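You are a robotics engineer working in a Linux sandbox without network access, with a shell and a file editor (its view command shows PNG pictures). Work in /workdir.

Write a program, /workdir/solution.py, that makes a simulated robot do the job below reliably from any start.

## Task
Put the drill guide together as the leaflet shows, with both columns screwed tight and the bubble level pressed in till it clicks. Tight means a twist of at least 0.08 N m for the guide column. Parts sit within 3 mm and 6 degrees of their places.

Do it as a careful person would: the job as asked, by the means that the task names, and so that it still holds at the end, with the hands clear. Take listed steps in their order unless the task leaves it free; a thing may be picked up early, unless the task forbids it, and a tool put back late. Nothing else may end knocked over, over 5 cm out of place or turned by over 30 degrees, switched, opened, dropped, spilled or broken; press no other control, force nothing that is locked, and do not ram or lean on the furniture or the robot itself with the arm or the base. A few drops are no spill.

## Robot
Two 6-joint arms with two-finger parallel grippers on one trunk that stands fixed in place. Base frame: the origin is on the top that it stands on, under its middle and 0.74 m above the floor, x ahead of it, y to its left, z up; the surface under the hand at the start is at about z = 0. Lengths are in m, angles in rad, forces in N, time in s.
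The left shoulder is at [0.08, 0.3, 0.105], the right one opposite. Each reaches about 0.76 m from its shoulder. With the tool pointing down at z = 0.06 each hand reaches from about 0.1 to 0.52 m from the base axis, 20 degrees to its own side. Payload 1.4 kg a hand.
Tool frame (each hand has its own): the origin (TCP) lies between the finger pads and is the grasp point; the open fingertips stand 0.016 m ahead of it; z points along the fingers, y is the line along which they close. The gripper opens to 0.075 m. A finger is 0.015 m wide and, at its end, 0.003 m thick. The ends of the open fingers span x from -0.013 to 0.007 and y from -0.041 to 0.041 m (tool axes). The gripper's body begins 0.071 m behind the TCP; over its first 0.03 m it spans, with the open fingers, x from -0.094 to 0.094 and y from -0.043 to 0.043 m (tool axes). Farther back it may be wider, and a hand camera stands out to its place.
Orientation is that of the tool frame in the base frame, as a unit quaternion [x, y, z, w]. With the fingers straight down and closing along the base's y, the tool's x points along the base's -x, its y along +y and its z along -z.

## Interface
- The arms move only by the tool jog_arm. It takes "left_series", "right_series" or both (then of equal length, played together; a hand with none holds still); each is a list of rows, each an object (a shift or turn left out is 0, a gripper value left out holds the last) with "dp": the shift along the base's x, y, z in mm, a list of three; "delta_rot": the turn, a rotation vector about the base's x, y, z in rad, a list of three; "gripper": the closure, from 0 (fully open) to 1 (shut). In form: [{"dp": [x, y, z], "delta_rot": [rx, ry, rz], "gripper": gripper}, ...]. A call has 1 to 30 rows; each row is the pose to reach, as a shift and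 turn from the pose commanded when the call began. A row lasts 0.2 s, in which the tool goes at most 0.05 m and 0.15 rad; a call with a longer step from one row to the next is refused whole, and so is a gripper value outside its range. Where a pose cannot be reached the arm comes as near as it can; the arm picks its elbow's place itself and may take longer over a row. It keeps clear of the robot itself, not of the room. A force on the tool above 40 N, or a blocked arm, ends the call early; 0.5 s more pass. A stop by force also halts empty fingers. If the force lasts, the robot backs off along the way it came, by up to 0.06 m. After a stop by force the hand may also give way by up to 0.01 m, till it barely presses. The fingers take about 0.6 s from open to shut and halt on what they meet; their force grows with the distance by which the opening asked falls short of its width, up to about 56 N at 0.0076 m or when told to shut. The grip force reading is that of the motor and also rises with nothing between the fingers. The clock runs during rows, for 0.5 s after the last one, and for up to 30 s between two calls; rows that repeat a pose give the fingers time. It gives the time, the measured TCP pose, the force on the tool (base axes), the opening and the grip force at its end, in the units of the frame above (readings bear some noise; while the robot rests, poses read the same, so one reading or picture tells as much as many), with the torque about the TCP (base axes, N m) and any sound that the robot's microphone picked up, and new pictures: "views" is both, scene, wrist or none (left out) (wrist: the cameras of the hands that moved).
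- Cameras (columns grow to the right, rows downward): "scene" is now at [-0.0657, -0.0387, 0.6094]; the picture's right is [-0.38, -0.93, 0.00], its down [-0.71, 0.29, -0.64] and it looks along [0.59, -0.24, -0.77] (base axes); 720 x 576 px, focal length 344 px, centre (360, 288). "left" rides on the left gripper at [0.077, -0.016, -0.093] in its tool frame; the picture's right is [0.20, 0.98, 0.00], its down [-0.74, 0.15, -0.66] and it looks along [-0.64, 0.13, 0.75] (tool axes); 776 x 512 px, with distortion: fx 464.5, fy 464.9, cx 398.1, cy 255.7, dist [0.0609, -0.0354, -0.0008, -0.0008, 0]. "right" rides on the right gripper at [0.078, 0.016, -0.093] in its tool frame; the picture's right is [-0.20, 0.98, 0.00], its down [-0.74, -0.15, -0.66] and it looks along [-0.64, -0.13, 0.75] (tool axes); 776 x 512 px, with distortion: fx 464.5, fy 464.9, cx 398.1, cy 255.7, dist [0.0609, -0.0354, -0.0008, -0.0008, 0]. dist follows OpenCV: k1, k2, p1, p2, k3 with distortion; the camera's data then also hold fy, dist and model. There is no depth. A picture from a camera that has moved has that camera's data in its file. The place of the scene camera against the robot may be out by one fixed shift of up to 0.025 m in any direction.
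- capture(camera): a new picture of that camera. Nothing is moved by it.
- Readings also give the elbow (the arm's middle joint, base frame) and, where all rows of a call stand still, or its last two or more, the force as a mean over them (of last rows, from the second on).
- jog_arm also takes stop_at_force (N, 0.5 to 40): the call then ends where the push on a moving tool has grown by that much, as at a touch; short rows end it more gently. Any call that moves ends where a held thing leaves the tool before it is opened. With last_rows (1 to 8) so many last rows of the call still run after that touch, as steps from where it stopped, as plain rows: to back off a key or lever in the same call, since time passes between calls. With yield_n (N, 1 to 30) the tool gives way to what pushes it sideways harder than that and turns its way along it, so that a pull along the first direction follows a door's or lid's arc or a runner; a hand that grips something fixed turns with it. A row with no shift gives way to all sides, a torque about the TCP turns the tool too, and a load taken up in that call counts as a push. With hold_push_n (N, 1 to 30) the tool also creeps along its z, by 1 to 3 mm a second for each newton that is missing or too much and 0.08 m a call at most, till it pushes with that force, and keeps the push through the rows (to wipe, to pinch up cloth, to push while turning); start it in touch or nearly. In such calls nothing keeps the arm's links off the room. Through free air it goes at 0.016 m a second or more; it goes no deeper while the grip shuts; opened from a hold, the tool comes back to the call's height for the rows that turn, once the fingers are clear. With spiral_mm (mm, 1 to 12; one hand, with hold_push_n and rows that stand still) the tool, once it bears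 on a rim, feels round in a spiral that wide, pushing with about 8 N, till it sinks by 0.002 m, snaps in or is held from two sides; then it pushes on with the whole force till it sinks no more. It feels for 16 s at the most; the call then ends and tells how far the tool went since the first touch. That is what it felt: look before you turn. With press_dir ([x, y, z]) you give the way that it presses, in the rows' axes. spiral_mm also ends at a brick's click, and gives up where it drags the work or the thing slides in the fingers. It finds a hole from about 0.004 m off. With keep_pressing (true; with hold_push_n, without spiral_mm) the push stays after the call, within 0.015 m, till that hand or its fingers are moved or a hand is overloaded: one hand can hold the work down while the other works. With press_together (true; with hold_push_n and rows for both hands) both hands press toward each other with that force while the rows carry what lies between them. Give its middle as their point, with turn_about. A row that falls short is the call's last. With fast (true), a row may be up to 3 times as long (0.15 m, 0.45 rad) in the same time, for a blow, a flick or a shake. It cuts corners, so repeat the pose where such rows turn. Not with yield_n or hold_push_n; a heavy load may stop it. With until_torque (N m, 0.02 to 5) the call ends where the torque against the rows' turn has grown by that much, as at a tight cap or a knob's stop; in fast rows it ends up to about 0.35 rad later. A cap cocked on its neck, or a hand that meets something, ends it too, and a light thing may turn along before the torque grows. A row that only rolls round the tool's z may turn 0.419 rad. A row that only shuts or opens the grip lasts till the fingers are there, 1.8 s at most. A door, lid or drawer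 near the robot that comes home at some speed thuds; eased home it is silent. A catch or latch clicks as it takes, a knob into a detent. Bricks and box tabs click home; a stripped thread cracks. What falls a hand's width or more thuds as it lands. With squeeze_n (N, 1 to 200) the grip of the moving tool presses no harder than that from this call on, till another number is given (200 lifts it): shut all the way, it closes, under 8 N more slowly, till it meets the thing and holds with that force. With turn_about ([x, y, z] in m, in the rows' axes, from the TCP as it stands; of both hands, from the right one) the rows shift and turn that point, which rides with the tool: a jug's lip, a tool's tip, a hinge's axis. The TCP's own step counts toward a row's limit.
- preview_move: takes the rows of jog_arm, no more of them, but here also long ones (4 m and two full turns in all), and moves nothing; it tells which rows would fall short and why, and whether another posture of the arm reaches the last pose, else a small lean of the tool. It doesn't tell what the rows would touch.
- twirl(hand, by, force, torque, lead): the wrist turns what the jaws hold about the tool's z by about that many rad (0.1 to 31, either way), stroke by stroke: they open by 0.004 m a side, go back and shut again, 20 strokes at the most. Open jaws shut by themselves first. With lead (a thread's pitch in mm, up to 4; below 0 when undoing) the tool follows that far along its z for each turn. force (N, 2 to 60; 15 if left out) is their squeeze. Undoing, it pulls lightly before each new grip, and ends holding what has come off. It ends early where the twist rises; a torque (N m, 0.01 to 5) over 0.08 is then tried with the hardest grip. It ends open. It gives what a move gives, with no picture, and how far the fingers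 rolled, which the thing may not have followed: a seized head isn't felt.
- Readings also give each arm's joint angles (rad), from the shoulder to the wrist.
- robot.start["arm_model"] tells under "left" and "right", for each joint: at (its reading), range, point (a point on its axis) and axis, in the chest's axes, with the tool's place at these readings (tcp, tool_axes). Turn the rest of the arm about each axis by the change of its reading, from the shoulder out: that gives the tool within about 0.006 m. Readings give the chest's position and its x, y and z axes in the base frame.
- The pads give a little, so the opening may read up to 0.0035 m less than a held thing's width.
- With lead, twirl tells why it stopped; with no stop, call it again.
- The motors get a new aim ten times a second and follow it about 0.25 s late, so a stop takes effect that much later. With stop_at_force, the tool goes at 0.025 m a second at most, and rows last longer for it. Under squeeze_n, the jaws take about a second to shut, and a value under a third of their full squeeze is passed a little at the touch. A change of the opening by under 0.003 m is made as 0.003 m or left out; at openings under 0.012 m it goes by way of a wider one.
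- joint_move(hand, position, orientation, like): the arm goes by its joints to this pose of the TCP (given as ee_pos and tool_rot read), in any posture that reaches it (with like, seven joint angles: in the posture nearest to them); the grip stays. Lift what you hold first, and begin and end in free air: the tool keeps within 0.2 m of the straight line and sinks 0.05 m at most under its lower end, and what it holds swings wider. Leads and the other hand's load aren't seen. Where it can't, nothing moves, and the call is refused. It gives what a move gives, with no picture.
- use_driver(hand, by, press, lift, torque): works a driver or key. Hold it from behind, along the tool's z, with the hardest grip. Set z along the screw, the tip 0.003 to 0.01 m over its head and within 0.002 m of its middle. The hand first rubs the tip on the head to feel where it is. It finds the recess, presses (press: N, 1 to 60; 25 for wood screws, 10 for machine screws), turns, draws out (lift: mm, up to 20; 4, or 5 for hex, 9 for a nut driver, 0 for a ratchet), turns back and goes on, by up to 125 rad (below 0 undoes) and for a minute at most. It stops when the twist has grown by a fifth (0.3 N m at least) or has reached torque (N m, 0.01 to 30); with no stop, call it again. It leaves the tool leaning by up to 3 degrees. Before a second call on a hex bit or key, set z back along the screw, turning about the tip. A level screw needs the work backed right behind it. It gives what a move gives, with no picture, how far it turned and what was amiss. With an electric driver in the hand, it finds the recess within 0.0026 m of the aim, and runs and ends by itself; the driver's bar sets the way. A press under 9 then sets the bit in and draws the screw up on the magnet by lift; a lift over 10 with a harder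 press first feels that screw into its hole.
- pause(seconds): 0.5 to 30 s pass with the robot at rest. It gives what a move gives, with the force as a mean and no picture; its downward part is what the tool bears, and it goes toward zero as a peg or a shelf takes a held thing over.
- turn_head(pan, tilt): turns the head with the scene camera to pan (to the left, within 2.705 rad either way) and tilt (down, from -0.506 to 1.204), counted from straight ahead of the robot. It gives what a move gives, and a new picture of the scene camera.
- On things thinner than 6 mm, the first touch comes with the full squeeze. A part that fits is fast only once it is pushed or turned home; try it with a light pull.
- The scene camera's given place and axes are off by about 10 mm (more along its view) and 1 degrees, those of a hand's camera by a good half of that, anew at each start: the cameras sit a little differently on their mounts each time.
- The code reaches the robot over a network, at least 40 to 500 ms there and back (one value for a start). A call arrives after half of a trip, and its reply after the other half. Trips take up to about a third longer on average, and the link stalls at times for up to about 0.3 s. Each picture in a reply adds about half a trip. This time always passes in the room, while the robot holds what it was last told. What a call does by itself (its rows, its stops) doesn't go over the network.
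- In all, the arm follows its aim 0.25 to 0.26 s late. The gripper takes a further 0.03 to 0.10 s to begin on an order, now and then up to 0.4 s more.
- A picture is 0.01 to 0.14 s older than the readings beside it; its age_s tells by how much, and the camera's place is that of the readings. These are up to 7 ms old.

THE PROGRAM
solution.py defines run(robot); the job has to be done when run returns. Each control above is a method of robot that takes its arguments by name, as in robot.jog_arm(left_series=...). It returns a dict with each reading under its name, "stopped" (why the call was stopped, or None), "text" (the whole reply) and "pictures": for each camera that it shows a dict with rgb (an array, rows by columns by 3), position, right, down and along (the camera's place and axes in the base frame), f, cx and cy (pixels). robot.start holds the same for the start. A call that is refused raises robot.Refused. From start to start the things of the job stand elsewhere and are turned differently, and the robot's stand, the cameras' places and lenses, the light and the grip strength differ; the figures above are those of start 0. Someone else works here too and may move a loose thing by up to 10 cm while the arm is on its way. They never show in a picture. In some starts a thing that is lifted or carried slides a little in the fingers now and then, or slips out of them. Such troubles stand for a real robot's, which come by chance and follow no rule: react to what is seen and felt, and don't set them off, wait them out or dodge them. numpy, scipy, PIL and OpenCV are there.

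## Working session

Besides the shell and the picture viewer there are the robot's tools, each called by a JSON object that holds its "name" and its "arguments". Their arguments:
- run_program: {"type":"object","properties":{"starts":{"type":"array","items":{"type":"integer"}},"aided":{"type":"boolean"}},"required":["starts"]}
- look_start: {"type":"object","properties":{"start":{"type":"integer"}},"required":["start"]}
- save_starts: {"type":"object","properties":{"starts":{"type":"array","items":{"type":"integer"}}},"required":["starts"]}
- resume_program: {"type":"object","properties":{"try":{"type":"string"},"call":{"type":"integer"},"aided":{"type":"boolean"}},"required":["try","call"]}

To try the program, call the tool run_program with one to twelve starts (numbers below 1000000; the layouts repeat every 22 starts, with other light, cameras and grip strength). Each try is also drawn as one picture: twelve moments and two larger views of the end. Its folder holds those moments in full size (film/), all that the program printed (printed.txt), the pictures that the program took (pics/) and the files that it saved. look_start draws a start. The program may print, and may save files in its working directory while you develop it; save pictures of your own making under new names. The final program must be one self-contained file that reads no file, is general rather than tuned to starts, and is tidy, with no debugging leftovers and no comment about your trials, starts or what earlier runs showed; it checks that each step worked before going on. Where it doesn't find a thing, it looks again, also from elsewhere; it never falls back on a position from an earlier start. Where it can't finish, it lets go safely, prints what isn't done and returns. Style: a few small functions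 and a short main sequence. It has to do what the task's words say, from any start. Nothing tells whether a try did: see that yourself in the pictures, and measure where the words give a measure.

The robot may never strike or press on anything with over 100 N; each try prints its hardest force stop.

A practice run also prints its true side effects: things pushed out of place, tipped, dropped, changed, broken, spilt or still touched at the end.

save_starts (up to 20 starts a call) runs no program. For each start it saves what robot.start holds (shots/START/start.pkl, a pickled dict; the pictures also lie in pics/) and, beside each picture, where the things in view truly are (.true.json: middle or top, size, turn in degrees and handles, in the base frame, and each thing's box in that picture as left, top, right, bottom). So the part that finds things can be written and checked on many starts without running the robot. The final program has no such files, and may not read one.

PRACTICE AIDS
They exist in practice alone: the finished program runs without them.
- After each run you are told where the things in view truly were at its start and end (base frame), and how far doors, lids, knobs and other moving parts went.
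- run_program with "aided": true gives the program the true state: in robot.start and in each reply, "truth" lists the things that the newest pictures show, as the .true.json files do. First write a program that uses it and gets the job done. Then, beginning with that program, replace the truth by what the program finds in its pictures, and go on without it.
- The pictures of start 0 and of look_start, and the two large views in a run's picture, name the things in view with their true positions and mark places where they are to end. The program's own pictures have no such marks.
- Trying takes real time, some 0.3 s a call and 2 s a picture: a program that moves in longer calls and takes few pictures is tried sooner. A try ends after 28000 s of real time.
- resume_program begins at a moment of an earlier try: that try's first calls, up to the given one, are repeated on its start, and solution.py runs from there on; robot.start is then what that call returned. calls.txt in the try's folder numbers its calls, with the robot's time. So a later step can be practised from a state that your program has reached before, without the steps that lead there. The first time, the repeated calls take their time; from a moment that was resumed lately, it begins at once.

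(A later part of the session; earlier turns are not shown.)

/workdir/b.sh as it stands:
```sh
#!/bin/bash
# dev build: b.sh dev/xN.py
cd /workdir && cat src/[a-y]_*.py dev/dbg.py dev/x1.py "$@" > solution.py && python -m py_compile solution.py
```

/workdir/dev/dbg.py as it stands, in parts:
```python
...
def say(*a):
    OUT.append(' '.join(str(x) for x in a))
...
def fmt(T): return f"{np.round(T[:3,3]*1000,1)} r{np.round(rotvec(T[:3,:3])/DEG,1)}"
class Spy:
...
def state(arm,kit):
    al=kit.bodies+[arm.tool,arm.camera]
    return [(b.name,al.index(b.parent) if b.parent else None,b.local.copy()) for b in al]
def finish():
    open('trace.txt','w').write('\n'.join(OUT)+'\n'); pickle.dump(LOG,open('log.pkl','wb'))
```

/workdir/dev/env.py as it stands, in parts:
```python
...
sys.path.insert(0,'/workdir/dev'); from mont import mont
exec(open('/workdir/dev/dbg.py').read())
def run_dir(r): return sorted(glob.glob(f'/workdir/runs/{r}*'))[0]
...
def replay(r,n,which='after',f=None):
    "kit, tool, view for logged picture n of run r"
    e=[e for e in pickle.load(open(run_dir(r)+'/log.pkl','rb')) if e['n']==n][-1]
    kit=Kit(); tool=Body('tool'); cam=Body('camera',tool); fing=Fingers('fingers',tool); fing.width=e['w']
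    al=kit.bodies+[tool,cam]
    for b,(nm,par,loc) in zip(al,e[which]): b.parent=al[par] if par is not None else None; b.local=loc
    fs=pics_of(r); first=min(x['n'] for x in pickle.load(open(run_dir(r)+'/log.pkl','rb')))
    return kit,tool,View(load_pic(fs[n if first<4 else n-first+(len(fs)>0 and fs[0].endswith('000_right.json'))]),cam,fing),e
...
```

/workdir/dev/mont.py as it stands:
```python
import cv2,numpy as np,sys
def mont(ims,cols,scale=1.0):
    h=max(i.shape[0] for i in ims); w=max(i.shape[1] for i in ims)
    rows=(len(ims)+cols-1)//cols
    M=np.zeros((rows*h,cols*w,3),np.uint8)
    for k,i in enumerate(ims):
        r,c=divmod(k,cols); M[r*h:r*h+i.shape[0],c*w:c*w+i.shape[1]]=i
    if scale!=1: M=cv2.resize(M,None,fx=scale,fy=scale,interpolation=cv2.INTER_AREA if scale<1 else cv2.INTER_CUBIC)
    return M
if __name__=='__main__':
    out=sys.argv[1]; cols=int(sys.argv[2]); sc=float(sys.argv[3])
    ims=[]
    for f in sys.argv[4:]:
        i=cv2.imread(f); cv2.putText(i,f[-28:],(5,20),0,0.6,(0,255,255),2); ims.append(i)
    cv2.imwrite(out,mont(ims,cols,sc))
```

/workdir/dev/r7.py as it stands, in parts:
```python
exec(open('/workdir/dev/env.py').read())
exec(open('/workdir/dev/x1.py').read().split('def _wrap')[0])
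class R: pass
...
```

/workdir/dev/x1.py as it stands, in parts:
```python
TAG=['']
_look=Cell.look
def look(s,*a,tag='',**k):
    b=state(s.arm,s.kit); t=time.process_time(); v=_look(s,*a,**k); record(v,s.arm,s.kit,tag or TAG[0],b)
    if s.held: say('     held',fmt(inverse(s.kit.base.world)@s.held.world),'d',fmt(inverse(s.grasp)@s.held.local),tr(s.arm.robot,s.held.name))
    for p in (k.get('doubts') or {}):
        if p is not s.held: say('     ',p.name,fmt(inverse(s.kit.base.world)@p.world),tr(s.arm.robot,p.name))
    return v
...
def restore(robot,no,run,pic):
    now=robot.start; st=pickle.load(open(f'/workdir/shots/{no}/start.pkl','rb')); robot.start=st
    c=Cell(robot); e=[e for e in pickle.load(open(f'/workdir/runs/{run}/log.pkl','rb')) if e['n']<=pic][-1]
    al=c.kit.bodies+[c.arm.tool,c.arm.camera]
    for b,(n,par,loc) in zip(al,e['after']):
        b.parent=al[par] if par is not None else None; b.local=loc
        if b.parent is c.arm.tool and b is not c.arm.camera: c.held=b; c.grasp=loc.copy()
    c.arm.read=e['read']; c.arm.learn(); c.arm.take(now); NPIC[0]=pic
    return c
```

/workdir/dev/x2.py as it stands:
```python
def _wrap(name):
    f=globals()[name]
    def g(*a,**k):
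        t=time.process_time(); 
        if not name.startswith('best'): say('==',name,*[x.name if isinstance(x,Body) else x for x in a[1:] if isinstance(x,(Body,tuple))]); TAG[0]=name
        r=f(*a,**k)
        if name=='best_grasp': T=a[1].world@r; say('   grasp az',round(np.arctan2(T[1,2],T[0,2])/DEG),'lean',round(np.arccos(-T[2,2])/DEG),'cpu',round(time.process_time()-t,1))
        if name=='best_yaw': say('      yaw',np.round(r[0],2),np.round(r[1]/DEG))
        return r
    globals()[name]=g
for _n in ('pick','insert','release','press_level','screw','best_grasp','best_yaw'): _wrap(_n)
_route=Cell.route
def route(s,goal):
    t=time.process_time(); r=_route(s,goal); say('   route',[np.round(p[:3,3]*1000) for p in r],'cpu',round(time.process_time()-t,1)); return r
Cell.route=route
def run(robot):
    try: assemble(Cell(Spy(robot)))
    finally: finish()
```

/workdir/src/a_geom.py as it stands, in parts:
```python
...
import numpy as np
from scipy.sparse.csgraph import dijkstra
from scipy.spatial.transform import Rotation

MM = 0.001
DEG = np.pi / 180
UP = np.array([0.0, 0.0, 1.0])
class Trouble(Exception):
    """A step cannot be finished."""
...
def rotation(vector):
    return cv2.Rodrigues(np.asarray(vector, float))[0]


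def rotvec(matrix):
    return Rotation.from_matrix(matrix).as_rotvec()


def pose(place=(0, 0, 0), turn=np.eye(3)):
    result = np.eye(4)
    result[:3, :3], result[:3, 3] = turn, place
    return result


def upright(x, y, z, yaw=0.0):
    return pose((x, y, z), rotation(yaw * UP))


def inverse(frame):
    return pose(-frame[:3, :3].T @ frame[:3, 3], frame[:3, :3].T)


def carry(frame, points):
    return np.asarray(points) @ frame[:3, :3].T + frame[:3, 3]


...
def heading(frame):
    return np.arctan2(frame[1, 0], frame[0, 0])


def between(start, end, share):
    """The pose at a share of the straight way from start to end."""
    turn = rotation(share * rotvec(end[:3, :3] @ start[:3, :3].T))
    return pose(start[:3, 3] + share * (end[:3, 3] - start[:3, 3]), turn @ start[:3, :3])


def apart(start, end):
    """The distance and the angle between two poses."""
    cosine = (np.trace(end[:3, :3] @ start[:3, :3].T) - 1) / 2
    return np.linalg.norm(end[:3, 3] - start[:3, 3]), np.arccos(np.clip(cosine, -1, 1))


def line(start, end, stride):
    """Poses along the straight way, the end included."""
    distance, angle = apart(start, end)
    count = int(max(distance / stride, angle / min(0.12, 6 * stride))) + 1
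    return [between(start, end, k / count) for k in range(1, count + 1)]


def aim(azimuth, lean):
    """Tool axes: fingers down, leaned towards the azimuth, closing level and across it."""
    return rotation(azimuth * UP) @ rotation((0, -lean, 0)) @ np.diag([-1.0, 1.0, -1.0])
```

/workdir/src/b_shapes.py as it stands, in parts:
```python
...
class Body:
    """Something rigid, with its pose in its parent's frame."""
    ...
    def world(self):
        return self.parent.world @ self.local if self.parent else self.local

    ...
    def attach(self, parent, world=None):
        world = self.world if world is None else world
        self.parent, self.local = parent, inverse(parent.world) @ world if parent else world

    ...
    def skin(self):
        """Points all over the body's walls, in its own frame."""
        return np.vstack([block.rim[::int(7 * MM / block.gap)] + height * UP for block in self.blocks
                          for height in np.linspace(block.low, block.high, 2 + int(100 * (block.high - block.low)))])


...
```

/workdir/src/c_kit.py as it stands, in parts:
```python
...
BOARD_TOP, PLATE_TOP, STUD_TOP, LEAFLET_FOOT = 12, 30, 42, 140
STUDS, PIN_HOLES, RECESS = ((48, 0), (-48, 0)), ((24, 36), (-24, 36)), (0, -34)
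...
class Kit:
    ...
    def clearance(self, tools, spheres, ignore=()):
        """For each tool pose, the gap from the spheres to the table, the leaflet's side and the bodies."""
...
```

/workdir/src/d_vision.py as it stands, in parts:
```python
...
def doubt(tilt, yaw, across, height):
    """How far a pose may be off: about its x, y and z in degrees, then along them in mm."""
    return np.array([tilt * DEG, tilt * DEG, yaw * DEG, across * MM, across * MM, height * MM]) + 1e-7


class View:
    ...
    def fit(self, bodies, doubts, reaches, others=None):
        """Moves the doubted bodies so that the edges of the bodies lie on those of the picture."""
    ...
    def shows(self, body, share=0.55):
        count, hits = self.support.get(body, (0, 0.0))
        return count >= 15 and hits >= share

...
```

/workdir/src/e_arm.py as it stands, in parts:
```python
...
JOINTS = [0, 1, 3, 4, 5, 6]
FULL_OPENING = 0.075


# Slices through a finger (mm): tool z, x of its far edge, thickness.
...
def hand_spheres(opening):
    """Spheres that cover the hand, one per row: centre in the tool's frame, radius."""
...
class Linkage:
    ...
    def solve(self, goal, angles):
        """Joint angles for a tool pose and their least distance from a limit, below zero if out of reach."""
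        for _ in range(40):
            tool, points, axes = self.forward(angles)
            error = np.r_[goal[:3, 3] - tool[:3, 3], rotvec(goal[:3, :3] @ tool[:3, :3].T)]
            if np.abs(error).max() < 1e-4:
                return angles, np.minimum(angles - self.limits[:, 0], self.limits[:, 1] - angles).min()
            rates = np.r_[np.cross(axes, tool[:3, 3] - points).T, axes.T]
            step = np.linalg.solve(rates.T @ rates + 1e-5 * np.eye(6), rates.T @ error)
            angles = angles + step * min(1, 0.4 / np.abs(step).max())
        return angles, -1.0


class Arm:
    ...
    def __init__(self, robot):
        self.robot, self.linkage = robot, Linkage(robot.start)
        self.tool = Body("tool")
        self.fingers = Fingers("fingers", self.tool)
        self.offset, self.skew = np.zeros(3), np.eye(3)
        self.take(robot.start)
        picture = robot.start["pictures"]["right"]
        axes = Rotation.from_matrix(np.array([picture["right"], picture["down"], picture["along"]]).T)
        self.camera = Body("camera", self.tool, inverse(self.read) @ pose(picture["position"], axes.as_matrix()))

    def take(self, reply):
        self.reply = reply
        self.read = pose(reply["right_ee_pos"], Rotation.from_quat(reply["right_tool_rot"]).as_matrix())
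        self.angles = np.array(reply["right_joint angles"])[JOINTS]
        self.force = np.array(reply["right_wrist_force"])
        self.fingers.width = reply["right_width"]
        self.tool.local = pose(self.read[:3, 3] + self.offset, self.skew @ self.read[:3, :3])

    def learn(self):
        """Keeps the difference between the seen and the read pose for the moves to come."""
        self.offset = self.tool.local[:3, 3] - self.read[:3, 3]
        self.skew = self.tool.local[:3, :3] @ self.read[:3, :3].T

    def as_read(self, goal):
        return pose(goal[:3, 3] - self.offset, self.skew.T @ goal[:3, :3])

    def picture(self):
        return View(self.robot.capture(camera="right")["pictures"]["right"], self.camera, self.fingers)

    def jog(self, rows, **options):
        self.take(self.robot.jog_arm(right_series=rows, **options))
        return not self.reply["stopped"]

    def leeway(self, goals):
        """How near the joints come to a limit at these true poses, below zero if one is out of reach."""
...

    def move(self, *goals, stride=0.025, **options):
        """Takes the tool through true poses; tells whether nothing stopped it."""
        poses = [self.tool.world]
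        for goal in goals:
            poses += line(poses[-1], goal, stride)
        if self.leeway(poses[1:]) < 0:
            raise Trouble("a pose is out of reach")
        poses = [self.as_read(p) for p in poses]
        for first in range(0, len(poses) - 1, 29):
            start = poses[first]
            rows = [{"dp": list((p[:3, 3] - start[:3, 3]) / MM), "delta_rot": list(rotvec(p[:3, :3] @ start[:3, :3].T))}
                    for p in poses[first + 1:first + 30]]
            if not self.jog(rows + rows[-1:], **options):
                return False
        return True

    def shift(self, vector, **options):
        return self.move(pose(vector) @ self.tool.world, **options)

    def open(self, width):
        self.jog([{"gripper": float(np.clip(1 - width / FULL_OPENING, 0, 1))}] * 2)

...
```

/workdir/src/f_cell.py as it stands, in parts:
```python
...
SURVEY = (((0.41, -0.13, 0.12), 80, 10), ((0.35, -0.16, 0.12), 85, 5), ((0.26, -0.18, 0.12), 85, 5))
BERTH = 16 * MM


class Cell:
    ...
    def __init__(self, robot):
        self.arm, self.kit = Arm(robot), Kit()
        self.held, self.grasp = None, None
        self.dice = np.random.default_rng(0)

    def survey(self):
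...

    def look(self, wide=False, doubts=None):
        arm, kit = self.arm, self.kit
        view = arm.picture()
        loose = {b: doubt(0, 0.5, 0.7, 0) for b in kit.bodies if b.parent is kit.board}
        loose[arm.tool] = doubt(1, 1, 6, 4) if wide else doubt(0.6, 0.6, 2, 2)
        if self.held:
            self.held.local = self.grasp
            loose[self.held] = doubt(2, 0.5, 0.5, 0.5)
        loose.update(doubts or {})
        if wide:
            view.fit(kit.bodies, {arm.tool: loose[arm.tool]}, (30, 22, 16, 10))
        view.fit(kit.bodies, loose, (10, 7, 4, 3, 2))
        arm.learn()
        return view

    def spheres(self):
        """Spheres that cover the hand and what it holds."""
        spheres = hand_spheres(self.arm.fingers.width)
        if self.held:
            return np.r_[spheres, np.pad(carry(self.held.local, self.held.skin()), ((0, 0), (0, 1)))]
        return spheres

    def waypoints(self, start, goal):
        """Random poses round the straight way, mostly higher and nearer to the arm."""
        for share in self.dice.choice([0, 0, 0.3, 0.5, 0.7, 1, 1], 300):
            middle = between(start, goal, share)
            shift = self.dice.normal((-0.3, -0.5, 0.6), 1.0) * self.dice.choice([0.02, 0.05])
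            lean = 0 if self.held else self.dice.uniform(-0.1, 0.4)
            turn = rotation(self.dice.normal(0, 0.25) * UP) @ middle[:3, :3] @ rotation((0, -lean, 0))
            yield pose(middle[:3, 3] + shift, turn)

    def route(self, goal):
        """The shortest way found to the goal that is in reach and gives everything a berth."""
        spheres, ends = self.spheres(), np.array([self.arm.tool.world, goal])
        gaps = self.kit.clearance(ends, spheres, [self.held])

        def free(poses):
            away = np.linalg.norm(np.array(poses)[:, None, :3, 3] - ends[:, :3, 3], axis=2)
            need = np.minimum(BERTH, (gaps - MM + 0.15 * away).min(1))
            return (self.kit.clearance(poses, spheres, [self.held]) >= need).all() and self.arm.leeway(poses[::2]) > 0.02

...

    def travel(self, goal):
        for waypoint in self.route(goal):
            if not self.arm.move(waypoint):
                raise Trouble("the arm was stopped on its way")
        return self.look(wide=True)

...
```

```bash
cd /workdir && python - <<'EOF'
import re
p='src/f_cell.py'; s=open(p).read()
a=s.index('    def look(self'); b=s.index('    def travel(self')
s=s[:a]+'''    def look(self, wide=False, doubts=None):
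        arm, kit = self.arm, self.kit
        view = arm.picture()
        loose = {b: doubt(0, 0.5, 0.7, 0) for b in (kit.base, self.wanted) if b and b.parent is kit.board}
        loose[arm.tool] = doubt(1, 1, 6, 4) if wide else doubt(0.6, 0.6, 2, 2)
        if self.held:
            self.pads.local = self.grasp
            loose[self.pads] = IN_PADS
        loose.update(doubts or {})
        if wide:
            view.fit(kit.bodies, {arm.tool: loose[arm.tool]}, (30, 22, 16, 10))
        view.fit(kit.bodies, loose, (10, 7, 4, 3, 2))
        arm.learn()
        return view

    def clasp(self, part, point, across):
        """Ties a part to the hand, with its gripped point midway between the pads and square to them."""
        local = inverse(self.arm.tool.world) @ part.world
        self.grasp = self.pads.local = pose(carry(local, point) * (1, 0, 1))
        square = rotation(np.cross(local[:3, :3] @ across, (0, 1, 0))) @ local[:3, :3]
        self.held, part.parent, part.local = part, self.pads, pose(-square @ point, square)

    def in_hand(self):
        return inverse(self.arm.tool.world) @ self.held.world

    def spheres(self):
        """Spheres that cover the hand and what it holds."""
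        spheres = hand_spheres(self.arm.fingers.width)
        if self.held:
            return np.r_[spheres, np.pad(carry(self.in_hand(), self.held.skin()), ((0, 0), (0, 1)))]
        return spheres

    def near(self, tool, spread):
        """A random pose near the given one, mostly higher and nearer to the arm."""
        lean = 0 if self.held else self.dice.uniform(-2, 6) * spread
        turn = rotation(self.dice.normal(0, 5 * spread) * UP) @ tool[:3, :3] @ rotation((0, -lean, 0))
        return pose(tool[:3, 3] + self.dice.normal((-0.3, -0.5, 0.6), 1.0) * spread, turn)

    def route(self, goal):
        """A way to the goal that is in reach and gives everything a berth, grown from both ends."""
        spheres, ends = self.spheres(), np.array([self.arm.tool.world, goal])
        gaps = self.kit.clearance(ends, spheres, [self.held])

        def free(start, end):
            poses = np.array(line(start, end, 0.008))
            away = np.linalg.norm(poses[:, None, :3, 3] - ends[:, :3, 3], axis=2)
            need = np.minimum(BERTH, (gaps - MM + 0.15 * away).min(1))
            return (self.kit.clearance(poses, spheres, [self.held]) >= need).all() and self.arm.leeway(poses[::-2]) > 0.02

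        trees, sample = ([[ends[0]]], [[ends[1]]]), goal
        for count in range(600):
            ways = [min(tree, key=lambda way: np.dot(apart(way[-1], sample), (1, 0.1))) for tree in trees]
            links = [free(way[-1], sample) for way in ways]
            if all(links):
                way, short = ways[0] + [sample] + ways[1][::-1], [ends[0]]
                while len(way) > 1:
                    way = way[next((k for k in range(len(way) - 1, 1, -1) if free(way[0], way[k])), 1):]
                    short.append(way[0])
                return short[1:]
            for tree, way, link in zip(trees, ways, links):
                tree += [way + [sample]] * int(link)
            start, end = (tree[self.dice.integers(len(tree))][-1] for tree in trees)
            sample = self.near(between(start, end, self.dice.choice([0, 0.3, 0.5, 0.7, 1])), min(0.05, 0.02 + count * MM))
        raise Trouble("no clear way was found")

'''+s[b:]
s=s.replace('''        self.held, self.grasp = None, None
''','''        self.pads = Body("pads", self.arm.tool)
        self.wanted, self.held, self.grasp = None, None, None
''').replace('BERTH = 16 * MM\n','BERTH = 16 * MM\nIN_PADS = np.array([0.3 * DEG, 0.7 * DEG, 0.3 * DEG, 0.4 * MM, 0.15 * MM, 0.4 * MM])\n')
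open(p,'w').write(s)
p='src/a_geom.py'; s=open(p).read(); s=s.replace('from scipy.sparse.csgraph import dijkstra\n',''); open(p,'w').write(s)

p='src/e_arm.py'; s=open(p).read()
s=s.replace('''                return angles, np.minimum(angles - self.limits[:, 0], self.limits[:, 1] - angles).min()
''','''                upper_arm = np.linspace(points[1], points[2], 20)
                room = np.linalg.norm(upper_arm - carry(tool, CAMERA_BODY), axis=1).min() - 0.04
                return angles, min(*(angles - self.limits[:, 0]), *(self.limits[:, 1] - angles), 6 * room)
''').replace('FULL_OPENING = 0.075\n','FULL_OPENING = 0.075\nCAMERA_BODY = np.array([86, 16, -102]) * MM\n')
s=s.replace('''    def move(self, *goals''','''    def rows(self, start, poses):
        return [{"dp": list((p[:3, 3] - start[:3, 3]) / MM), "delta_rot": list(rotvec(p[:3, :3] @ start[:3, :3].T))}
                for p in poses]

    def clears_body(self, goals):
        """Whether the robot would take these true poses without meeting itself."""
        rows = self.rows(self.read, [self.as_read(goal) for goal in goals])
        return "robot's body" not in self.robot.preview_move(right_series=rows)["text"]

    def move(self, *goals''')
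s=s.replace('''            start = poses[first]
            rows = [{"dp": list((p[:3, 3] - start[:3, 3]) / MM), "delta_rot": list(rotvec(p[:3, :3] @ start[:3, :3].T))}
                    for p in poses[first + 1:first + 30]]
''','''            rows = self.rows(poses[first], poses[first + 1:first + 30])
''')
s=s.replace('''        self.force = np.array(reply["right_wrist_force"])
''','''        self.clicks += "snap" in reply.get("text", "")
''').replace('self.offset, self.skew = np.zeros(3), np.eye(3)','self.offset, self.skew, self.clicks = np.zeros(3), np.eye(3), 0')
open(p,'w').write(s)
EOF
cat > src/g_steps.py <<'EOF'
# ---------------------------------------------------------------- taking and fitting parts

# In mm, degrees and N: the point gripped on the part, its place ahead of the tool's origin, the leans of the tool that
# suit, the part's width, the squeeze, and the lift that frees it from its packing.
Grip = namedtuple("Grip", "point depth leans width force lift")
GRIPS = {"bushing": Grip((0, 0, 23.5), 9, (5, 12, 20), 25, 30, 25),
         "pin": Grip((0, 0, 33), 6, (15, 20, 25), 12, 30, 30),
         "level": Grip((0, 0, 13), 10, (20, 25), 18, 30, 20),
         "column": Grip((0, 0, 71), 8, (26, 30), 16, 35, 25),
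         "spring": Grip((0, 0, 54), 6, (45, 50), 23, 20, 25),
         "carriage": Grip((-36, 0, 17), 6, (32, 36), 38, 55, 20),
         "spindle": Grip((0, 0, 110), 7, (55, 58, 62), 16, 40, 64)}

# A place on the base in mm: where, and the height of the part's foot as it enters, as it is let go, and at home.
Seat = namedtuple("Seat", "at mouth rest home")
AZIMUTHS = np.arange(-30, 121, 10)
BACK = np.array([0.65, 0.0, -0.76])


def hold(part, azimuth, lean):
    """The tool's pose in the frame of the part that it grips."""
    grip = GRIPS[part.name]
    return pose(np.array(grip.point) * MM, aim(azimuth * DEG, lean * DEG)) @ pose((MM, 0, -grip.depth * MM))


def backed(tool, distance):
    """The tool's pose drawn back along its camera's line of sight."""
    return tool @ pose(BACK * distance * MM)


def opening(part):
    return (GRIPS[part.name].width + 18) * MM


def seated(cell, seat, height, yaw=0.0):
    return cell.kit.base.world @ upright(*np.array([*seat.at, height]) * MM, yaw)


def place(cell, part, seat):
    """Where the part's foot is from the seat's axis and the base's underside, in mm."""
    return carry(inverse(seated(cell, seat, 0)), part.world[:3, 3]) / MM


def best_yaw(cell, part, grasp, seat):
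    """The part's turn at which the hand has most room at the seat, and how well that suits."""
    options = []
    around = [b for b in cell.kit.bodies if b is part or b.name == "column" and b.distance(seated(cell, seat, 100)[None, :3, 3]) < 0]
    for azimuth in [0] if part.name == "carriage" else AZIMUTHS:
        yaw = 0 if part.name == "carriage" else azimuth * DEG - np.arctan2(grasp[1, 2], grasp[0, 2])
        above, down = (seated(cell, seat, height, yaw) @ grasp for height in (seat.mouth + 18, seat.rest))
        ease = cell.ease([above, down, backed(down, 25), backed(down, 50)], opening(part), around)
        options.append((ease - 0.002 * abs(azimuth - 75), yaw))
    return max(options)


def best_grasp(cell, part, seat):
    """The hold on the part that suits best, both where it is and at its seat."""
    grip, options = GRIPS[part.name], []
    for rank, lean in enumerate(grip.leans):
        there = best_yaw(cell, part, hold(part, 0, lean), seat)[0]
        for azimuth in [0] if part.name == "carriage" else AZIMUTHS - heading(part.world) / DEG:
            tool = part.world @ hold(part, azimuth, lean)
            way = [backed(tool, 45), backed(tool, 22), tool, pose(grip.lift * MM * UP) @ tool]
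            here = cell.ease(way, opening(part), [part]) - 0.002 * abs(azimuth - 75)
            options.append((min(here, there) + 0.2 * here - 0.1 * rank, way))
    for ease, way in sorted(options, key=lambda option: -option[0]):
        if ease > -0.3 and cell.arm.clears_body(way):
            return inverse(part.world) @ way[2]
    raise Trouble(f"the hand has no room at the {part.name}")


def pick(cell, part, seat):
    arm, grip = cell.arm, GRIPS[part.name]
    grasp = best_grasp(cell, part, seat)
    cell.wanted = part
    arm.open(opening(part))
    cell.travel(backed(part.world @ grasp, 45))
    for distance in (22, 0):
        arm.move(backed(part.world @ grasp, distance), stride=0.012)
        if not cell.look().shows(part, 0.4):
            raise Trouble(f"the {part.name} is not where it was")
    arm.grip(grip.force)
    cell.look(doubts={part: doubt(1, 1, 1, 0.3)})
    cell.clasp(part, np.array(grip.point) * MM, grasp[:3, 1])
    arm.shift(grip.lift * MM * UP, stride=0.01)
    cell.look()


def check_hold(cell, part):
    if abs(cell.arm.fingers.width / MM - GRIPS[part.name].width) > 4:
        raise Trouble(f"the {part.name} is not in the hand")


def insert(cell, part, seat):
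    arm = cell.arm
    yaw = best_yaw(cell, part, inverse(cell.in_hand()), seat)[1]

    def goal(height):
        return seated(cell, seat, height, yaw) @ inverse(cell.in_hand())

    check_hold(cell, part)
    if part.name == "spindle":
        cell.travel(backed(goal(seat.mouth - 40), 110))
    cell.travel(goal(seat.mouth + 18))
    for share in (1, 0.6, 0.6, 0.6, 0.6):
        check_hold(cell, part)
        arm.move(between(arm.tool.world, goal(seat.mouth + 3), share), stride=0.008)
        cell.look()
        if np.hypot(*place(cell, part, seat)[:2]) < 0.6:
            break
    for _ in range(14):
        height = place(cell, part, seat)[2]
        if height < seat.rest + 1:
            return
        step = 8 if height > seat.mouth - 3 else 20
        arm.move(goal(max(height - step, seat.rest - 1.5)), stride=0.004, stop_at_force=15)
        cell.look()
        if place(cell, part, seat)[2] > height - 0.7:
            return


def let_go(cell, part, seat, height):
    cell.arm.open(opening(part))
    yaw = heading(inverse(cell.kit.base.world) @ part.world)
    part.attach(cell.kit.base, seated(cell, seat, height, 0 if part.name == "carriage" else yaw))
    cell.held = None


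def withdraw(cell, part, loose):
    for distance in (25, 25):
        cell.arm.move(backed(cell.arm.tool.world, distance), stride=0.012)
        view = cell.look(doubts={part: loose})
    return view


def fit_part(cell, part, seat):
    pick(cell, part, seat)
    insert(cell, part, seat)
    let_go(cell, part, seat, seat.home)
    withdraw(cell, part, doubt(0.3, 0.3, 0.1, 0.5))


def press_level(cell, level, seat):
    arm = cell.arm
    arm.open(0.003)

    def above(height):
        return pose(seated(cell, seat, seat.home + 15 + height)[:3, 3], aim(75 * DEG, 0)) @ pose((0, 0, -15.5 * MM))

    cell.travel(above(15))
    arm.move(above(4), stride=0.008)
    cell.look()
    arm.move(above(1), stride=0.008)
    for _ in range(10):
        if arm.clicks or not arm.jog([{"dp": [0, 0, -3]}] * 2):
            break
    arm.move(above(20))
    arm.open(0.05)
    level.attach(cell.kit.base, seated(cell, seat, 24))
    cell.look(doubts={level: doubt(0, 0, 0.1, 1)})
    if not arm.clicks:
        raise Trouble("the level did not click")


def screw(cell, column, seat):
    arm = cell.arm

    def around(azimuths):
        foot = pose(column.world[:3, 3] + 4 * MM * UP)
        return [foot @ hold(column, azimuth, 28) for azimuth in azimuths]

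    stroke, stops = np.linspace(80, -10, 14), 0
    arm.move(*around(stroke[:1]), stride=0.01)
    for count in range(30):
        cell.look(doubts={column: doubt(0, 0, 0, 0.6)})
        down = place(cell, column, seat)[2] < seat.home + 0.7
        arm.move(*around(stroke[:1]), stride=0.008)
        arm.grip(40 if down else 18)
        free = arm.move(*around(stroke[1:]), **({"until_torque": 0.14} if down else {}))
        stops = 0 if free else stops + 1
        arm.open(0.03)
        now = np.arctan2(*arm.tool.world[1::-1, 2]) / DEG
        arm.move(*around(np.linspace(now, stroke[0], 14)[1:]))
        if stops == 2:
            break
    withdraw(cell, column, doubt(0, 0, 0, 0.3))
    if stops < 2:
        raise Trouble("the column is not tight")


def fit_column(cell, column, at):
    seat = Seat(at, STUD_TOP, 36, PLATE_TOP)
    pick(cell, column, seat)
    insert(cell, column, seat)
    let_go(cell, column, seat, seat.rest)
    screw(cell, column, seat)


def set_aside(cell, carriage):
    aside = Seat((85, -105), 0, 0, 0)
    pick(cell, carriage, aside)
    insert(cell, carriage, aside)
    let_go(cell, carriage, aside, 0)
    carriage.attach(cell.kit.board)
    withdraw(cell, carriage, doubt(0, 2, 2, 0))


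def assemble(cell):
    parts = cell.kit.parts
    carriage, level = parts["carriage"][0], parts["level"][0]
    cell.survey()
    fit_part(cell, parts["bushing"][0], Seat((0, 0), PLATE_TOP, 15, 15))
    for pin, at in zip(parts["pin"], PIN_HOLES):
        fit_part(cell, pin, Seat(at, PLATE_TOP, 16, 16))
    fit_part(cell, level, Seat(RECESS, PLATE_TOP, 28, 28))
    press_level(cell, level, Seat(RECESS, PLATE_TOP, 28, 28))
    set_aside(cell, carriage)
    for column, at in zip(parts["column"], STUDS):
        fit_column(cell, column, at)
    for spring, at in zip(parts["spring"], STUDS):
        fit_part(cell, spring, Seat(at, 180, 42, PLATE_TOP))
    fit_part(cell, carriage, Seat((0, 0), 180, 100, 100))
    fit_part(cell, parts["spindle"][0], Seat((0, 0), 124, 33, 33))


EOF
python - <<'EOF'
p='/workdir/dev/dbg.py'; s=open(p).read()
s=s.replace("al=kit.bodies+[arm.tool,arm.camera]\n","al=kit.bodies+[arm.tool,arm.camera,CELL[0].pads]\n").replace("TAG=['']\n","TAG=['']; CELL=[None]\n")
s=s.replace("    b=state(s.arm,s.kit); t=","    CELL[0]=s; b=state(s.arm,s.kit); t=").replace("fmt(inverse(s.grasp)@s.held.local)","fmt(inverse(s.grasp)@s.pads.local)")
open(p,'w').write(s)
p='/workdir/dev/x1.py'; s=open(p).read()
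s=s.replace("al=c.kit.bodies+[c.arm.tool,c.arm.camera]","al=c.kit.bodies+[c.arm.tool,c.arm.camera,c.pads]").replace("if b.parent is c.arm.tool and b is not c.arm.camera: c.held=b; c.grasp=loc.copy()","if b.parent is c.pads: c.held=b\n    c.grasp=c.pads.local.copy()")
s=s.replace("('pick','insert','release','press_level','screw','best_grasp','best_yaw')","('pick','insert','let_go','press_level','screw','best_grasp','best_yaw')")
open(p,'w').write(s)
p='/workdir/dev/env.py'; s=open(p).read(); s=s.replace("al=kit.bodies+[tool,cam]","al=kit.bodies+[tool,cam,Body('pads',tool)]"); open(p,'w').write(s)
EOF
cat > dev/x3.py <<'EOF'
def run(robot):
    try:
        c=restore(Spy(robot),17,'013_start17',228); P=c.kit.parts
        for b,at,h in [(P['bushing'][0],(0,0),15),(P['pin'][0],PIN_HOLES[0],16),(P['pin'][1],PIN_HOLES[1],16),(P['level'][0],RECESS,24),(P['spring'][0],STUDS[0],30),(P['spring'][1],STUDS[1],30)]:
            b.local=pose(np.array([*at,h])*MM)
        fit_part(c,P['spindle'][0],Seat((0,0),124,33,33))
    finally: finish()
EOF
./b.sh dev/x3.py
```

```text
(no output)
```

{"name": "resume_program", "arguments": {"try": "013_start17", "call": 620, "aided": true}}

```text
start 17: the program crashed; ended at 1189 s after 6 calls; force stops 0; side effects: none; picture: runs/015_start17/film.png
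truly, at the start (base frame, m): drill guide base middle [0.4, -0.105, 0.033], turned 0.0 degrees; guide bushing middle [0.185, -0.197, 0.026], turned 0.0 degrees; fence pin middle [0.237, -0.197, 0.033], turned 0.0 degrees; fence pin middle [0.283, -0.197, 0.033], turned 0.0 degrees; return spring middle [0.212, -0.133, 0.047], turned 0.0 degrees; return spring middle [0.277, -0.133, 0.047], turned 0.0 degrees; guide carriage middle [0.58, -0.147, 0.024], turned 0.0 degrees; drill spindle middle [0.6, -0.066, 0.079], turned 0.0 degrees; bubble level middle [0.54, -0.203, 0.02], turned 0.0 degrees; guide column middle [0.175, -0.07, 0.087], turned 0.0 degrees; guide column middle [0.25, -0.07, 0.087], turned 0.0 degrees; drill guide leaflet middle [0.479, 0.143, 0.133], turned -7.0 degrees; drill guide parts board middle [0.4, -0.135, 0.013], turned 0.0 degrees; bit stand middle [0.6, -0.067, 0.043], turned 0.0 degrees
truly, at the end (base frame, m): drill guide base middle [0.401, -0.104, 0.033], turned 0.0 degrees; fence pin middle [0.377, -0.068, 0.049], turned 9.0 degrees; fence pin middle [0.425, -0.069, 0.049], turned 11.0 degrees; return spring middle [0.353, -0.104, 0.077], turned 1.0 degrees; guide carriage middle [0.401, -0.104, 0.124], turned -1.0 degrees; drill spindle middle [0.601, -0.066, 0.079], turned 0.0 degrees; bubble level middle [0.401, -0.138, 0.044], turned 1.0 degrees; guide column middle [0.353, -0.104, 0.117], turned -3.0 degrees; guide column middle [0.449, -0.105, 0.117], turned 9.0 degrees; bit stand middle [0.601, -0.067, 0.043], turned 0.0 degrees; drill guide leaflet middle [0.479, 0.143, 0.133], turned -7.0 degrees; drill guide parts board middle [0.401, -0.135, 0.013], turned 0.0 degrees; teal t-shirt middle [0.952, 0.013, 0.044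], its own corners (two of the hem, then the upper outer ends) [[1.046, 0.021, 0.003], [0.942, -0.006, 0.002], [1.033, 0.142, 0.012], [1.021, -0.046, 0.001]], the middle of its top edge [0.842, 0.045, 0.004], 12% lying open
Traceback (most recent call last):
  File "solution.py", line 1016, in run
    fit_part(c,P['spindle'][0],Seat((0,0),124,33,33))
    ~~~~~~~~^^^^^^^^^^^^^^^^^^^^^^^^^^^^^^^^^^^^^^^^^
  File "solution.py", line 856, in fit_part
    pick(cell, part, seat)
    ~~~~^^^^^^^^^^^^^^^^^^
  File "solution.py", line 796, in pick
    cell.travel(backed(part.world @ grasp, 45))
    ~~~~~~~~~~~^^^^^^^^^^^^^^^^^^^^^^^^^^^^^^^^
  File "solution.py", line 708, in travel
    return self.look(wide=True)
           ~~~~~~~~~^^^^^^^^^^^
  File "solution.py", line 991, in look
    b=state(s.arm,s.kit); t=time.process_time(); v=_look(s,*a,**k); record(v,s.arm,s.kit,tag or TAG[0],b)
  File "solution.py", line 984, in state
    al=kit.bodies+[arm.tool,arm.camera,CELL[0].pads]
                                       ^^^^
NameError: name 'CELL' is not defined. Did you mean: 'Cell'?
```

```bash
cd /workdir && python - <<'EOF'
p='/workdir/dev/x1.py'; s=open(p).read()
s=s.replace("TAG=['']\n","TAG=['']; CELL=[None]\n")
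s=s.replace("    b=state(s.arm,s.kit); t=","    CELL[0]=s; b=state(s.arm,s.kit); t=").replace("fmt(inverse(s.grasp)@s.held.local)","fmt(inverse(s.grasp)@s.pads.local)")
open(p,'w').write(s)
EOF
cat dev/x1.py | head -12; grep -n "def restore" dev/*.py; grep -n "_wrap" dev/*.py | cut -c1-200
```

```text
TAG=['']; CELL=[None]
_look=Cell.look
def look(s,*a,tag='',**k):
    CELL[0]=s; b=state(s.arm,s.kit); t=time.process_time(); v=_look(s,*a,**k); record(v,s.arm,s.kit,tag or TAG[0],b)
    if s.held: say('     held',fmt(inverse(s.kit.base.world)@s.held.world),'d',fmt(inverse(s.grasp)@s.pads.local),tr(s.arm.robot,s.held.name))
    for p in (k.get('doubts') or {}):
        if p is not s.held: say('     ',p.name,fmt(inverse(s.kit.base.world)@p.world),tr(s.arm.robot,p.name))
    return v
Cell.look=look
def tr(robot,*names):
    t=getattr(robot,'truth',None) or []
    if isinstance(t,dict): t=t.get('things',[])
dev/x1.py:14:def restore(robot,no,run,pic):
dev/r7.py:2:exec(open('/workdir/dev/x1.py').read().split('def _wrap')[0])
dev/x2.py:1:def _wrap(name):
dev/x2.py:11:for _n in ('pick','insert','release','press_level','screw','best_grasp','best_yaw'): _wrap(_n)
```

```bash
cd /workdir && sed -i "s/'release'/'let_go'/" dev/x2.py && cat > dev/x3.py <<'EOF'
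def run(robot):
    try:
        c=restore(Spy(robot),17,'013_start17',228); P=c.kit.parts
        for b,at,h in [(P['bushing'][0],(0,0),15),(P['pin'][0],PIN_HOLES[0],16),(P['pin'][1],PIN_HOLES[1],16),(P['level'][0],RECESS,24),(P['spring'][0],STUDS[0],30),(P['spring'][1],STUDS[1],30)]:
            b.local=pose(np.array([*at,h])*MM)
        fit_part(c,P['spindle'][0],Seat((0,0),124,33,33))
    except Trouble as t: say('TROUBLE',t); print(t)
    finally: finish()
EOF
./b.sh dev/x2.py dev/x3.py
```

```text
(no output)
```

{"name": "resume_program", "arguments": {"try": "013_start17", "call": 620, "aided": true}}

```text
start 17: the program ran to its end; ended at 1231 s after 42 calls; force stops 0; side effects: none; picture: runs/016_start17/film.png
truly, at the start (base frame, m): drill guide base middle [0.4, -0.105, 0.033], turned 0.0 degrees; guide bushing middle [0.185, -0.197, 0.026], turned 0.0 degrees; fence pin middle [0.237, -0.197, 0.033], turned 0.0 degrees; fence pin middle [0.283, -0.197, 0.033], turned 0.0 degrees; return spring middle [0.212, -0.133, 0.047], turned 0.0 degrees; return spring middle [0.277, -0.133, 0.047], turned 0.0 degrees; guide carriage middle [0.58, -0.147, 0.024], turned 0.0 degrees; drill spindle middle [0.6, -0.066, 0.079], turned 0.0 degrees; bubble level middle [0.54, -0.203, 0.02], turned 0.0 degrees; guide column middle [0.175, -0.07, 0.087], turned 0.0 degrees; guide column middle [0.25, -0.07, 0.087], turned 0.0 degrees; drill guide leaflet middle [0.479, 0.143, 0.133], turned -7.0 degrees; drill guide parts board middle [0.4, -0.135, 0.013], turned 0.0 degrees; bit stand middle [0.6, -0.067, 0.043], turned 0.0 degrees
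truly, at the end (base frame, m): drill guide base middle [0.401, -0.104, 0.033], turned 0.0 degrees; fence pin middle [0.377, -0.068, 0.049], turned 9.0 degrees; fence pin middle [0.425, -0.069, 0.049], turned 11.0 degrees; return spring middle [0.353, -0.104, 0.077], turned 1.0 degrees; return spring middle [0.45, -0.105, 0.077], turned 4.0 degrees; guide carriage middle [0.401, -0.104, 0.124], turned -1.0 degrees; drill spindle middle [0.401, -0.104, 0.109], turned 17.0 degrees; bubble level middle [0.401, -0.138, 0.044], turned 1.0 degrees; guide column middle [0.353, -0.104, 0.117], turned -3.0 degrees; guide column middle [0.449, -0.105, 0.117], turned 9.0 degrees; drill guide parts board middle [0.401, -0.135, 0.013], turned 0.0 degrees; drill guide leaflet middle [0.479, 0.143, 0.133], turned -7.0 degrees; bit stand middle [0.601, -0.067, 0.043], turned 0.0 degrees
```

```bash
cd /workdir && cut -c1-230 runs/016_start17/trace.txt; python dev/mont.py dev/m1.png 4 0.6 runs/016_start17/v2*.jpg
```

```text
== pick spindle Seat(at=(0, 0), mouth=124, rest=33, home=33)
      yaw 0.79 80.0
      yaw 0.83 80.0
      yaw 0.9 80.0
  [1] preview_move every row is in reach
   grasp az 60 lean 55 cpu 0.9
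  [2] t1180 n2 dp[0 0 0] dr[0. 0. 0.] g0.55  -> [ 317.3 -100.2  152.9] F[-0.4 -1.4 -1. ] M[-0.01 -0.02  0.01] w33.8 gf0.1
   route [array([ 180., -119.,  184.]), array([ 375., -189.,  180.]), array([ 553., -130.,  131.]), array([ 575., -107.,  125.])] cpu 0.6
  [3] t1183 n7 dp[-136.6  -18.3   35.9] dr[ 0.1 -3.9  9.5]  -> [ 182.3 -117.8  189.1] F[ 0.3  0.3 -1.2] M[ 0.01  0.07 -0.01] w33.8 gf0.1
  [4] t1185 n10 dp[193.2 -70.9  -4.2] dr[ 5.1 -7.8  0.3]  -> [ 373.8 -190.1  184.4] F[-1.8 -1.  -1.6] M[-0.03 -0.01 -0.05] w33.8 gf0.1
  [5] t1188 n9 dp[179.2  60.1 -48.7] dr[ 0.  -8.6 43.2]  -> [ 553.7 -129.7  136.8] F[-4.3 -0.5 -1.1] M[ 0.   -0.01  0.  ] w33.8 gf0.0
  [6] t1189 n3 dp[22.  22.7 -7.3] dr[ 1.4 -0.7  7.9]  -> [ 576. -107.  129.] F[-2.9 -1.7  0. ] M[ 0.    0.02 -0.02] w33.8 gf0.2
  pic229 pick tcp[ 575.3 -110.9  127.1] off[-0.7 -3.9 -1.9] sk[ 0.7  2.6 -1.3] stan66/0.83 spin152/0.67
  [8] t1191 n4 dp[12.9 22.5  0. ] dr[-0.2 -1.4  0.2]  -> [588.3 -83.5 130.4] F[-3.  -1.1 -1.1] M[-0.02 -0.01  0.03] w33.8 gf0.1
  pic230 pick tcp[588.5 -87.5 127.7] off[ 0.2 -4.  -2.7] sk[ 0.7  2.7 -1.3] stan59/0.81 spin151/0.65
  [10] t1193 n3 dp[10.8 18.   1.5] dr[-0.  -0.4 -0.3]  -> [598.1 -65.7 130.9] F[-4.1 -0.6 -0.2] M[-0.02 -0.02  0.04] w33.8 gf0.0
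  pic231 pick tcp[598.8 -69.  127.8] off[ 0.7 -3.3 -3.1] sk[ 0.4  2.9 -1.3] stan39/0.72 spin151/0.65
  [12] t1196 n4 dp[0 0 0] dr[0. 0. 0.] g1.00 squeeze_n=40 -> [601.  -65.3 132.7] F[-2.4 -0.7  0.2] M[ 0.05 -0.03 -0.04] w18.8 gf32.8
  pic232 pick tcp[601.8 -66.8 129.3] off[ 0.8 -1.5 -3.4] sk[ 0.3  2.7 -1.3] stan30/0.97 spin112/0.71
      spindle [200.8  37.6   3.7] r[ 0.2 -0.2  0.2]  spindle [601. -67.  79.] y-1.0 t0
  [14] t1198 n8 dp[ 0.  0. 64.] dr[0. 0. 0.]  -> [596.9 -67.6 192.4] F[-2.9 -0.5 -4.1] M[ 0.02 -0.05  0.01] w18.8 gf32.6
  pic233 pick tcp[597.7 -69.1 189. ] off[ 0.8 -1.5 -3.4] sk[ 0.3  2.7 -1.3] spin116/0.67
     held [195.6  34.5  63.3] r[-0.1  0.3  0.1] d [ 0.3 -0.  -0.1] r[ 0.  -0.7 -0. ]  spindle [597. -69. 138.] y-2.0 t1
== insert spindle Seat(at=(0, 0), mouth=124, rest=33, home=33)
      yaw 0.67 20.0
   route [array([ 501., -126.,  224.]), array([ 382., -210.,  201.])] cpu 0.1
  [16] t1201 n6 dp[-96.4 -56.7  35.1] dr[-0.6 -0.1 14.2]  -> [ 502.3 -123.8  226. ] F[ 2.8  1.3 -0.5] M[-0.01  0.   -0.04] w18.8 gf33.5
  [17] t1203 n7 dp[-121.1  -85.1  -21.7] dr[-0.2 -0.3  6.2]  -> [ 381.8 -209.9  205.4] F[ 2.2 -0.9 -1.1] M[-0.01  0.01 -0.05] w18.8 gf32.7
  pic234 insert tcp[ 381.8 -208.   205.2] off[ 0.   1.9 -0.2] sk[ 1.4  2.  -1.3] colu54/0.65 colu68/0.79 spri13/0.62 carr140/0.98 stan79/0.99 spin116/0.70
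     held [ -17.  -104.5   79.5] r[ 0.2 -1.2 20.5] d [ 0.1 -0.   0.1] r[ 0.1 -0.5 -0.1]  spindle [ 382. -208.  156.] y18.0 t2
   route [array([ 377., -142.,  271.]), array([ 403., -103.,  268.])] cpu 0.1
  [19] t1206 n5 dp[-5.1 66.4 65.4] dr[  0.4   0.6 -18.6]  -> [ 374.8 -142.3  269.8] F[-1.5  0.2 -4.7] M[ 0.   -0.02 -0.02] w18.8 gf33.0
  [20] t1207 n4 dp[27.7 37.5 -1.9] dr[-1.3  0.1 17.7]  -> [ 403.7 -106.3  268.1] F[2.7 0.5 1.2] M[-0.08  0.   -0.02] w18.8 gf32.2
  pic235 insert tcp[ 403.5 -104.   268.3] off[-0.2  2.3  0.2] sk[ 1.4  2.  -1.3] spin115/0.75
     held [  1.7  -0.8 142.6] r[ 0.1 -0.4 19.4] d [ 0.1 -0.1  0. ] r[ 0.  -0.9 -0.1]  spindle [ 403. -108.  216.] y17.0 t0
  [22] t1209 n3 dp[ -1.    1.2 -15.5] dr[-0.2  0.4  0.4]  -> [ 402.1 -104.8  251.8] F[-2.9 -0.3 -4.3] M[-0.01 -0.02 -0.06] w18.8 gf33.1
  pic236 insert tcp[ 402.8 -104.6  252.6] off[0.7 0.2 0.8] sk[ 1.2  1.8 -1.5] colu26/0.77 spin114/0.76
     held [  0.7  -1.9 126.9] r[ 0.  -0.1 19.6] d [ 0.1 -0.1  0. ] r[ 0.  -1.  -0.1]  spindle [ 401. -107.  200.] y17.0 t0
  [24] t1211 n2 dp[-0.3  1.2  0.1] dr[-0.   0.1  0.1]  -> [ 402.4 -102.8  253.8] F[-2.6 -0.7 -3. ] M[-0.02 -0.03  0.01] w18.8 gf32.8
  pic237 insert tcp[ 402.5 -102.8  254.7] off[0.1 0.  0.9] sk[ 1.2  1.8 -1.5] colu24/0.71 spin115/0.74
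     held [ -0.   -0.1 129. ] r[ 0.1  0.  19.8] d [ 0.1 -0.1  0. ] r[ 0. -1. -0.]  spindle [ 401. -105.  202.] y17.0 t0
  [26] t1212 n4 dp[-0.1  0.2 -8. ] dr[-0.1 -0.1 -0.1] stop_at_force=15 -> [ 401.8 -103.1  244.4] F[3.  0.8 0.1] M[0.01 0.02 0.01] w18.8 gf32.9
  pic238 insert tcp[ 401.6 -103.   246.8] off[-0.2  0.1  2.4] sk[ 1.2  1.7 -1.5] colu32/0.69 spin115/0.75
     held [ -1.7  -0.7 121.1] r[-0.   0.4 19.9] d [ 0.1 -0.1 -0. ] r[ 0. -1. -0.]  spindle [ 400. -105.  192.] y17.0 t1
  [28] t1214 n4 dp[ 0.8  0.5 -8. ] dr[ 0.1 -0.4 -0.1] stop_at_force=15 -> [ 402.6 -102.3  236.8] F[ 2.9  0.4 -0.1] M[ 0.    0.03 -0.01] w18.8 gf32.8
  pic239 insert tcp[ 402.6 -102.2  238.8] off[-0.   0.1  2. ] sk[ 1.1  2.1 -1.7] colu40/0.85 spin116/0.76
     held [ -0.2  -0.5 113.1] r[-0.4  0.2 19.3] d [ 0.1 -0.1  0. ] r[ 0.  -0.9 -0. ]  spindle [ 401. -105.  184.] y17.0 t1
  [30] t1217 n7 dp[ -0.1  -0.3 -20. ] dr[ 0.4 -0.1  0.5] stop_at_force=15 -> [ 402.8 -103.8  216.7] F[3.2 0.  1. ] M[-0.06  0.04 -0.02] w18.8 gf32.5
  pic240 insert tcp[ 402.2 -102.   216.8] off[-0.6  1.8  0.1] sk[ 0.6  2.2 -1.3] colu62/0.87 colu34/0.91 spin116/0.76
     held [-0.5 -0.9 91. ] r[-0.7  0.2 19.9] d [ 0.2 -0.1 -0. ] r[ 0.  -0.8 -0. ]  spindle [ 401. -104.  164.] y17.0 t0
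  [32] t1220 n7 dp[  0.4  -0.7 -20. ] dr[ 0.8 -0.1 -0.1] stop_at_force=15 -> [ 402.9 -103.7  196.7] F[ 2.2  1.1 -1. ] M[-0.04  0.03 -0.04] w18.8 gf32.8
  pic241 insert tcp[ 402.7 -102.2  194.3] off[-0.2  1.5 -2.4] sk[ 0.4  2.4 -0.9] colu68/0.78 colu55/0.95 carr68/0.84 stan13/0.92 spin113/0.73
     held [-0.2  0.3 68.5] r[ 0.1  0.  20.5] d [ 0.2 -0.1 -0. ] r[ 0.1 -1.  -0.1]  spindle [ 401. -104.  145.] y17.0 t1
  [34] t1222 n7 dp[  0.1  -0.2 -20. ] dr[-0.  -0.  -0.7] stop_at_force=15 -> [ 402.6 -103.2  177.5] F[ 0.4  0.1 -1.4] M[ 0.    0.01 -0.01] w18.8 gf32.3
  pic242 insert tcp[ 402.9 -102.2  174.8] off[ 0.3  1.  -2.7] sk[ 0.3  2.4 -0.9] colu54/0.94 colu67/0.96 carr128/0.92 stan25/0.92 spin81/0.73
     held [ 0.4  0.5 49.1] r[ 0.2 -0.3 19.7] d [ 0.2 -0.1 -0.1] r[ 0.  -1.1 -0. ]  spindle [ 401. -104.  125.] y17.0 t1
  [36] t1225 n6 dp[  0.1   0.1 -17.5] dr[-0.3  0.3  0.1] stop_at_force=15 -> [ 402.5 -102.4  161.1] F[3.5 0.1 2. ] M[-0.11  0.05 -0.02] w18.8 gf32.6
  pic243 insert tcp[ 403.5 -101.8  158.6] off[ 1.   0.6 -2.5] sk[ 0.5  2.3 -0.9] colu36/1.00 colu56/0.95 spri17/0.59 carr120/0.86 stan32/1.00 spin50/0.44
     held [ 0.4 -0.3 33. ] r[-0.4 -0.  19.8] d [-0.  -0.1 -0. ] r[-0.  -0.1  0. ]  spindle [ 401. -104.  109.] y17.0 t0
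== let_go spindle Seat(at=(0, 0), mouth=124, rest=33, home=33)
  [38] t1227 n2 dp[0 0 0] dr[0. 0. 0.] g0.55  -> [ 403.8 -102.4  162.4] F[-1.5  0.6  1.1] M[ 0.    0.02 -0.02] w33.8 gf0.1
  [39] t1228 n4 dp[ -4.4 -24.5  -2.3] dr[0. 0. 0.]  -> [ 400.7 -126.4  159.8] F[1.4 0.4 1.2] M[ 0.   -0.03 -0.01] w33.8 gf0.1
  pic244 let_go tcp[ 401.4 -124.7  157.8] off[ 0.7  1.7 -2. ] sk[ 0.7  2.3 -0.6] pin13/0.85 colu22/1.00 colu43/0.98 spri29/0.52 carr139/0.91 stan45/0.96 spin109/0.50
      spindle [ 0.  -0.  32.8] r[ 0.1  0.2 20.3]  spindle [ 401. -104.  109.] y17.0 t0
  [41] t1230 n4 dp[ -4.4 -24.5  -2.3] dr[0. 0. 0.]  -> [ 395.7 -150.9  157.2] F[2.6 0.4 0.4] M[-0.02 -0.03 -0.04] w33.8 gf0.0
  pic245 let_go tcp[ 396.3 -149.   155.7] off[ 0.6  1.9 -1.5] sk[ 1.   2.1 -0.8] boar11/1.00 pin30/1.00 colu13/1.00 colu39/0.97 spri42/0.64 spri17/0.06 carr141/0.93 stan66/0.97 spin126/0.57
      spindle [ 0.  -0.  32.8] r[-0.1  0.2 20.3]  spindle [ 401. -104.  109.] y17.0 t0
```

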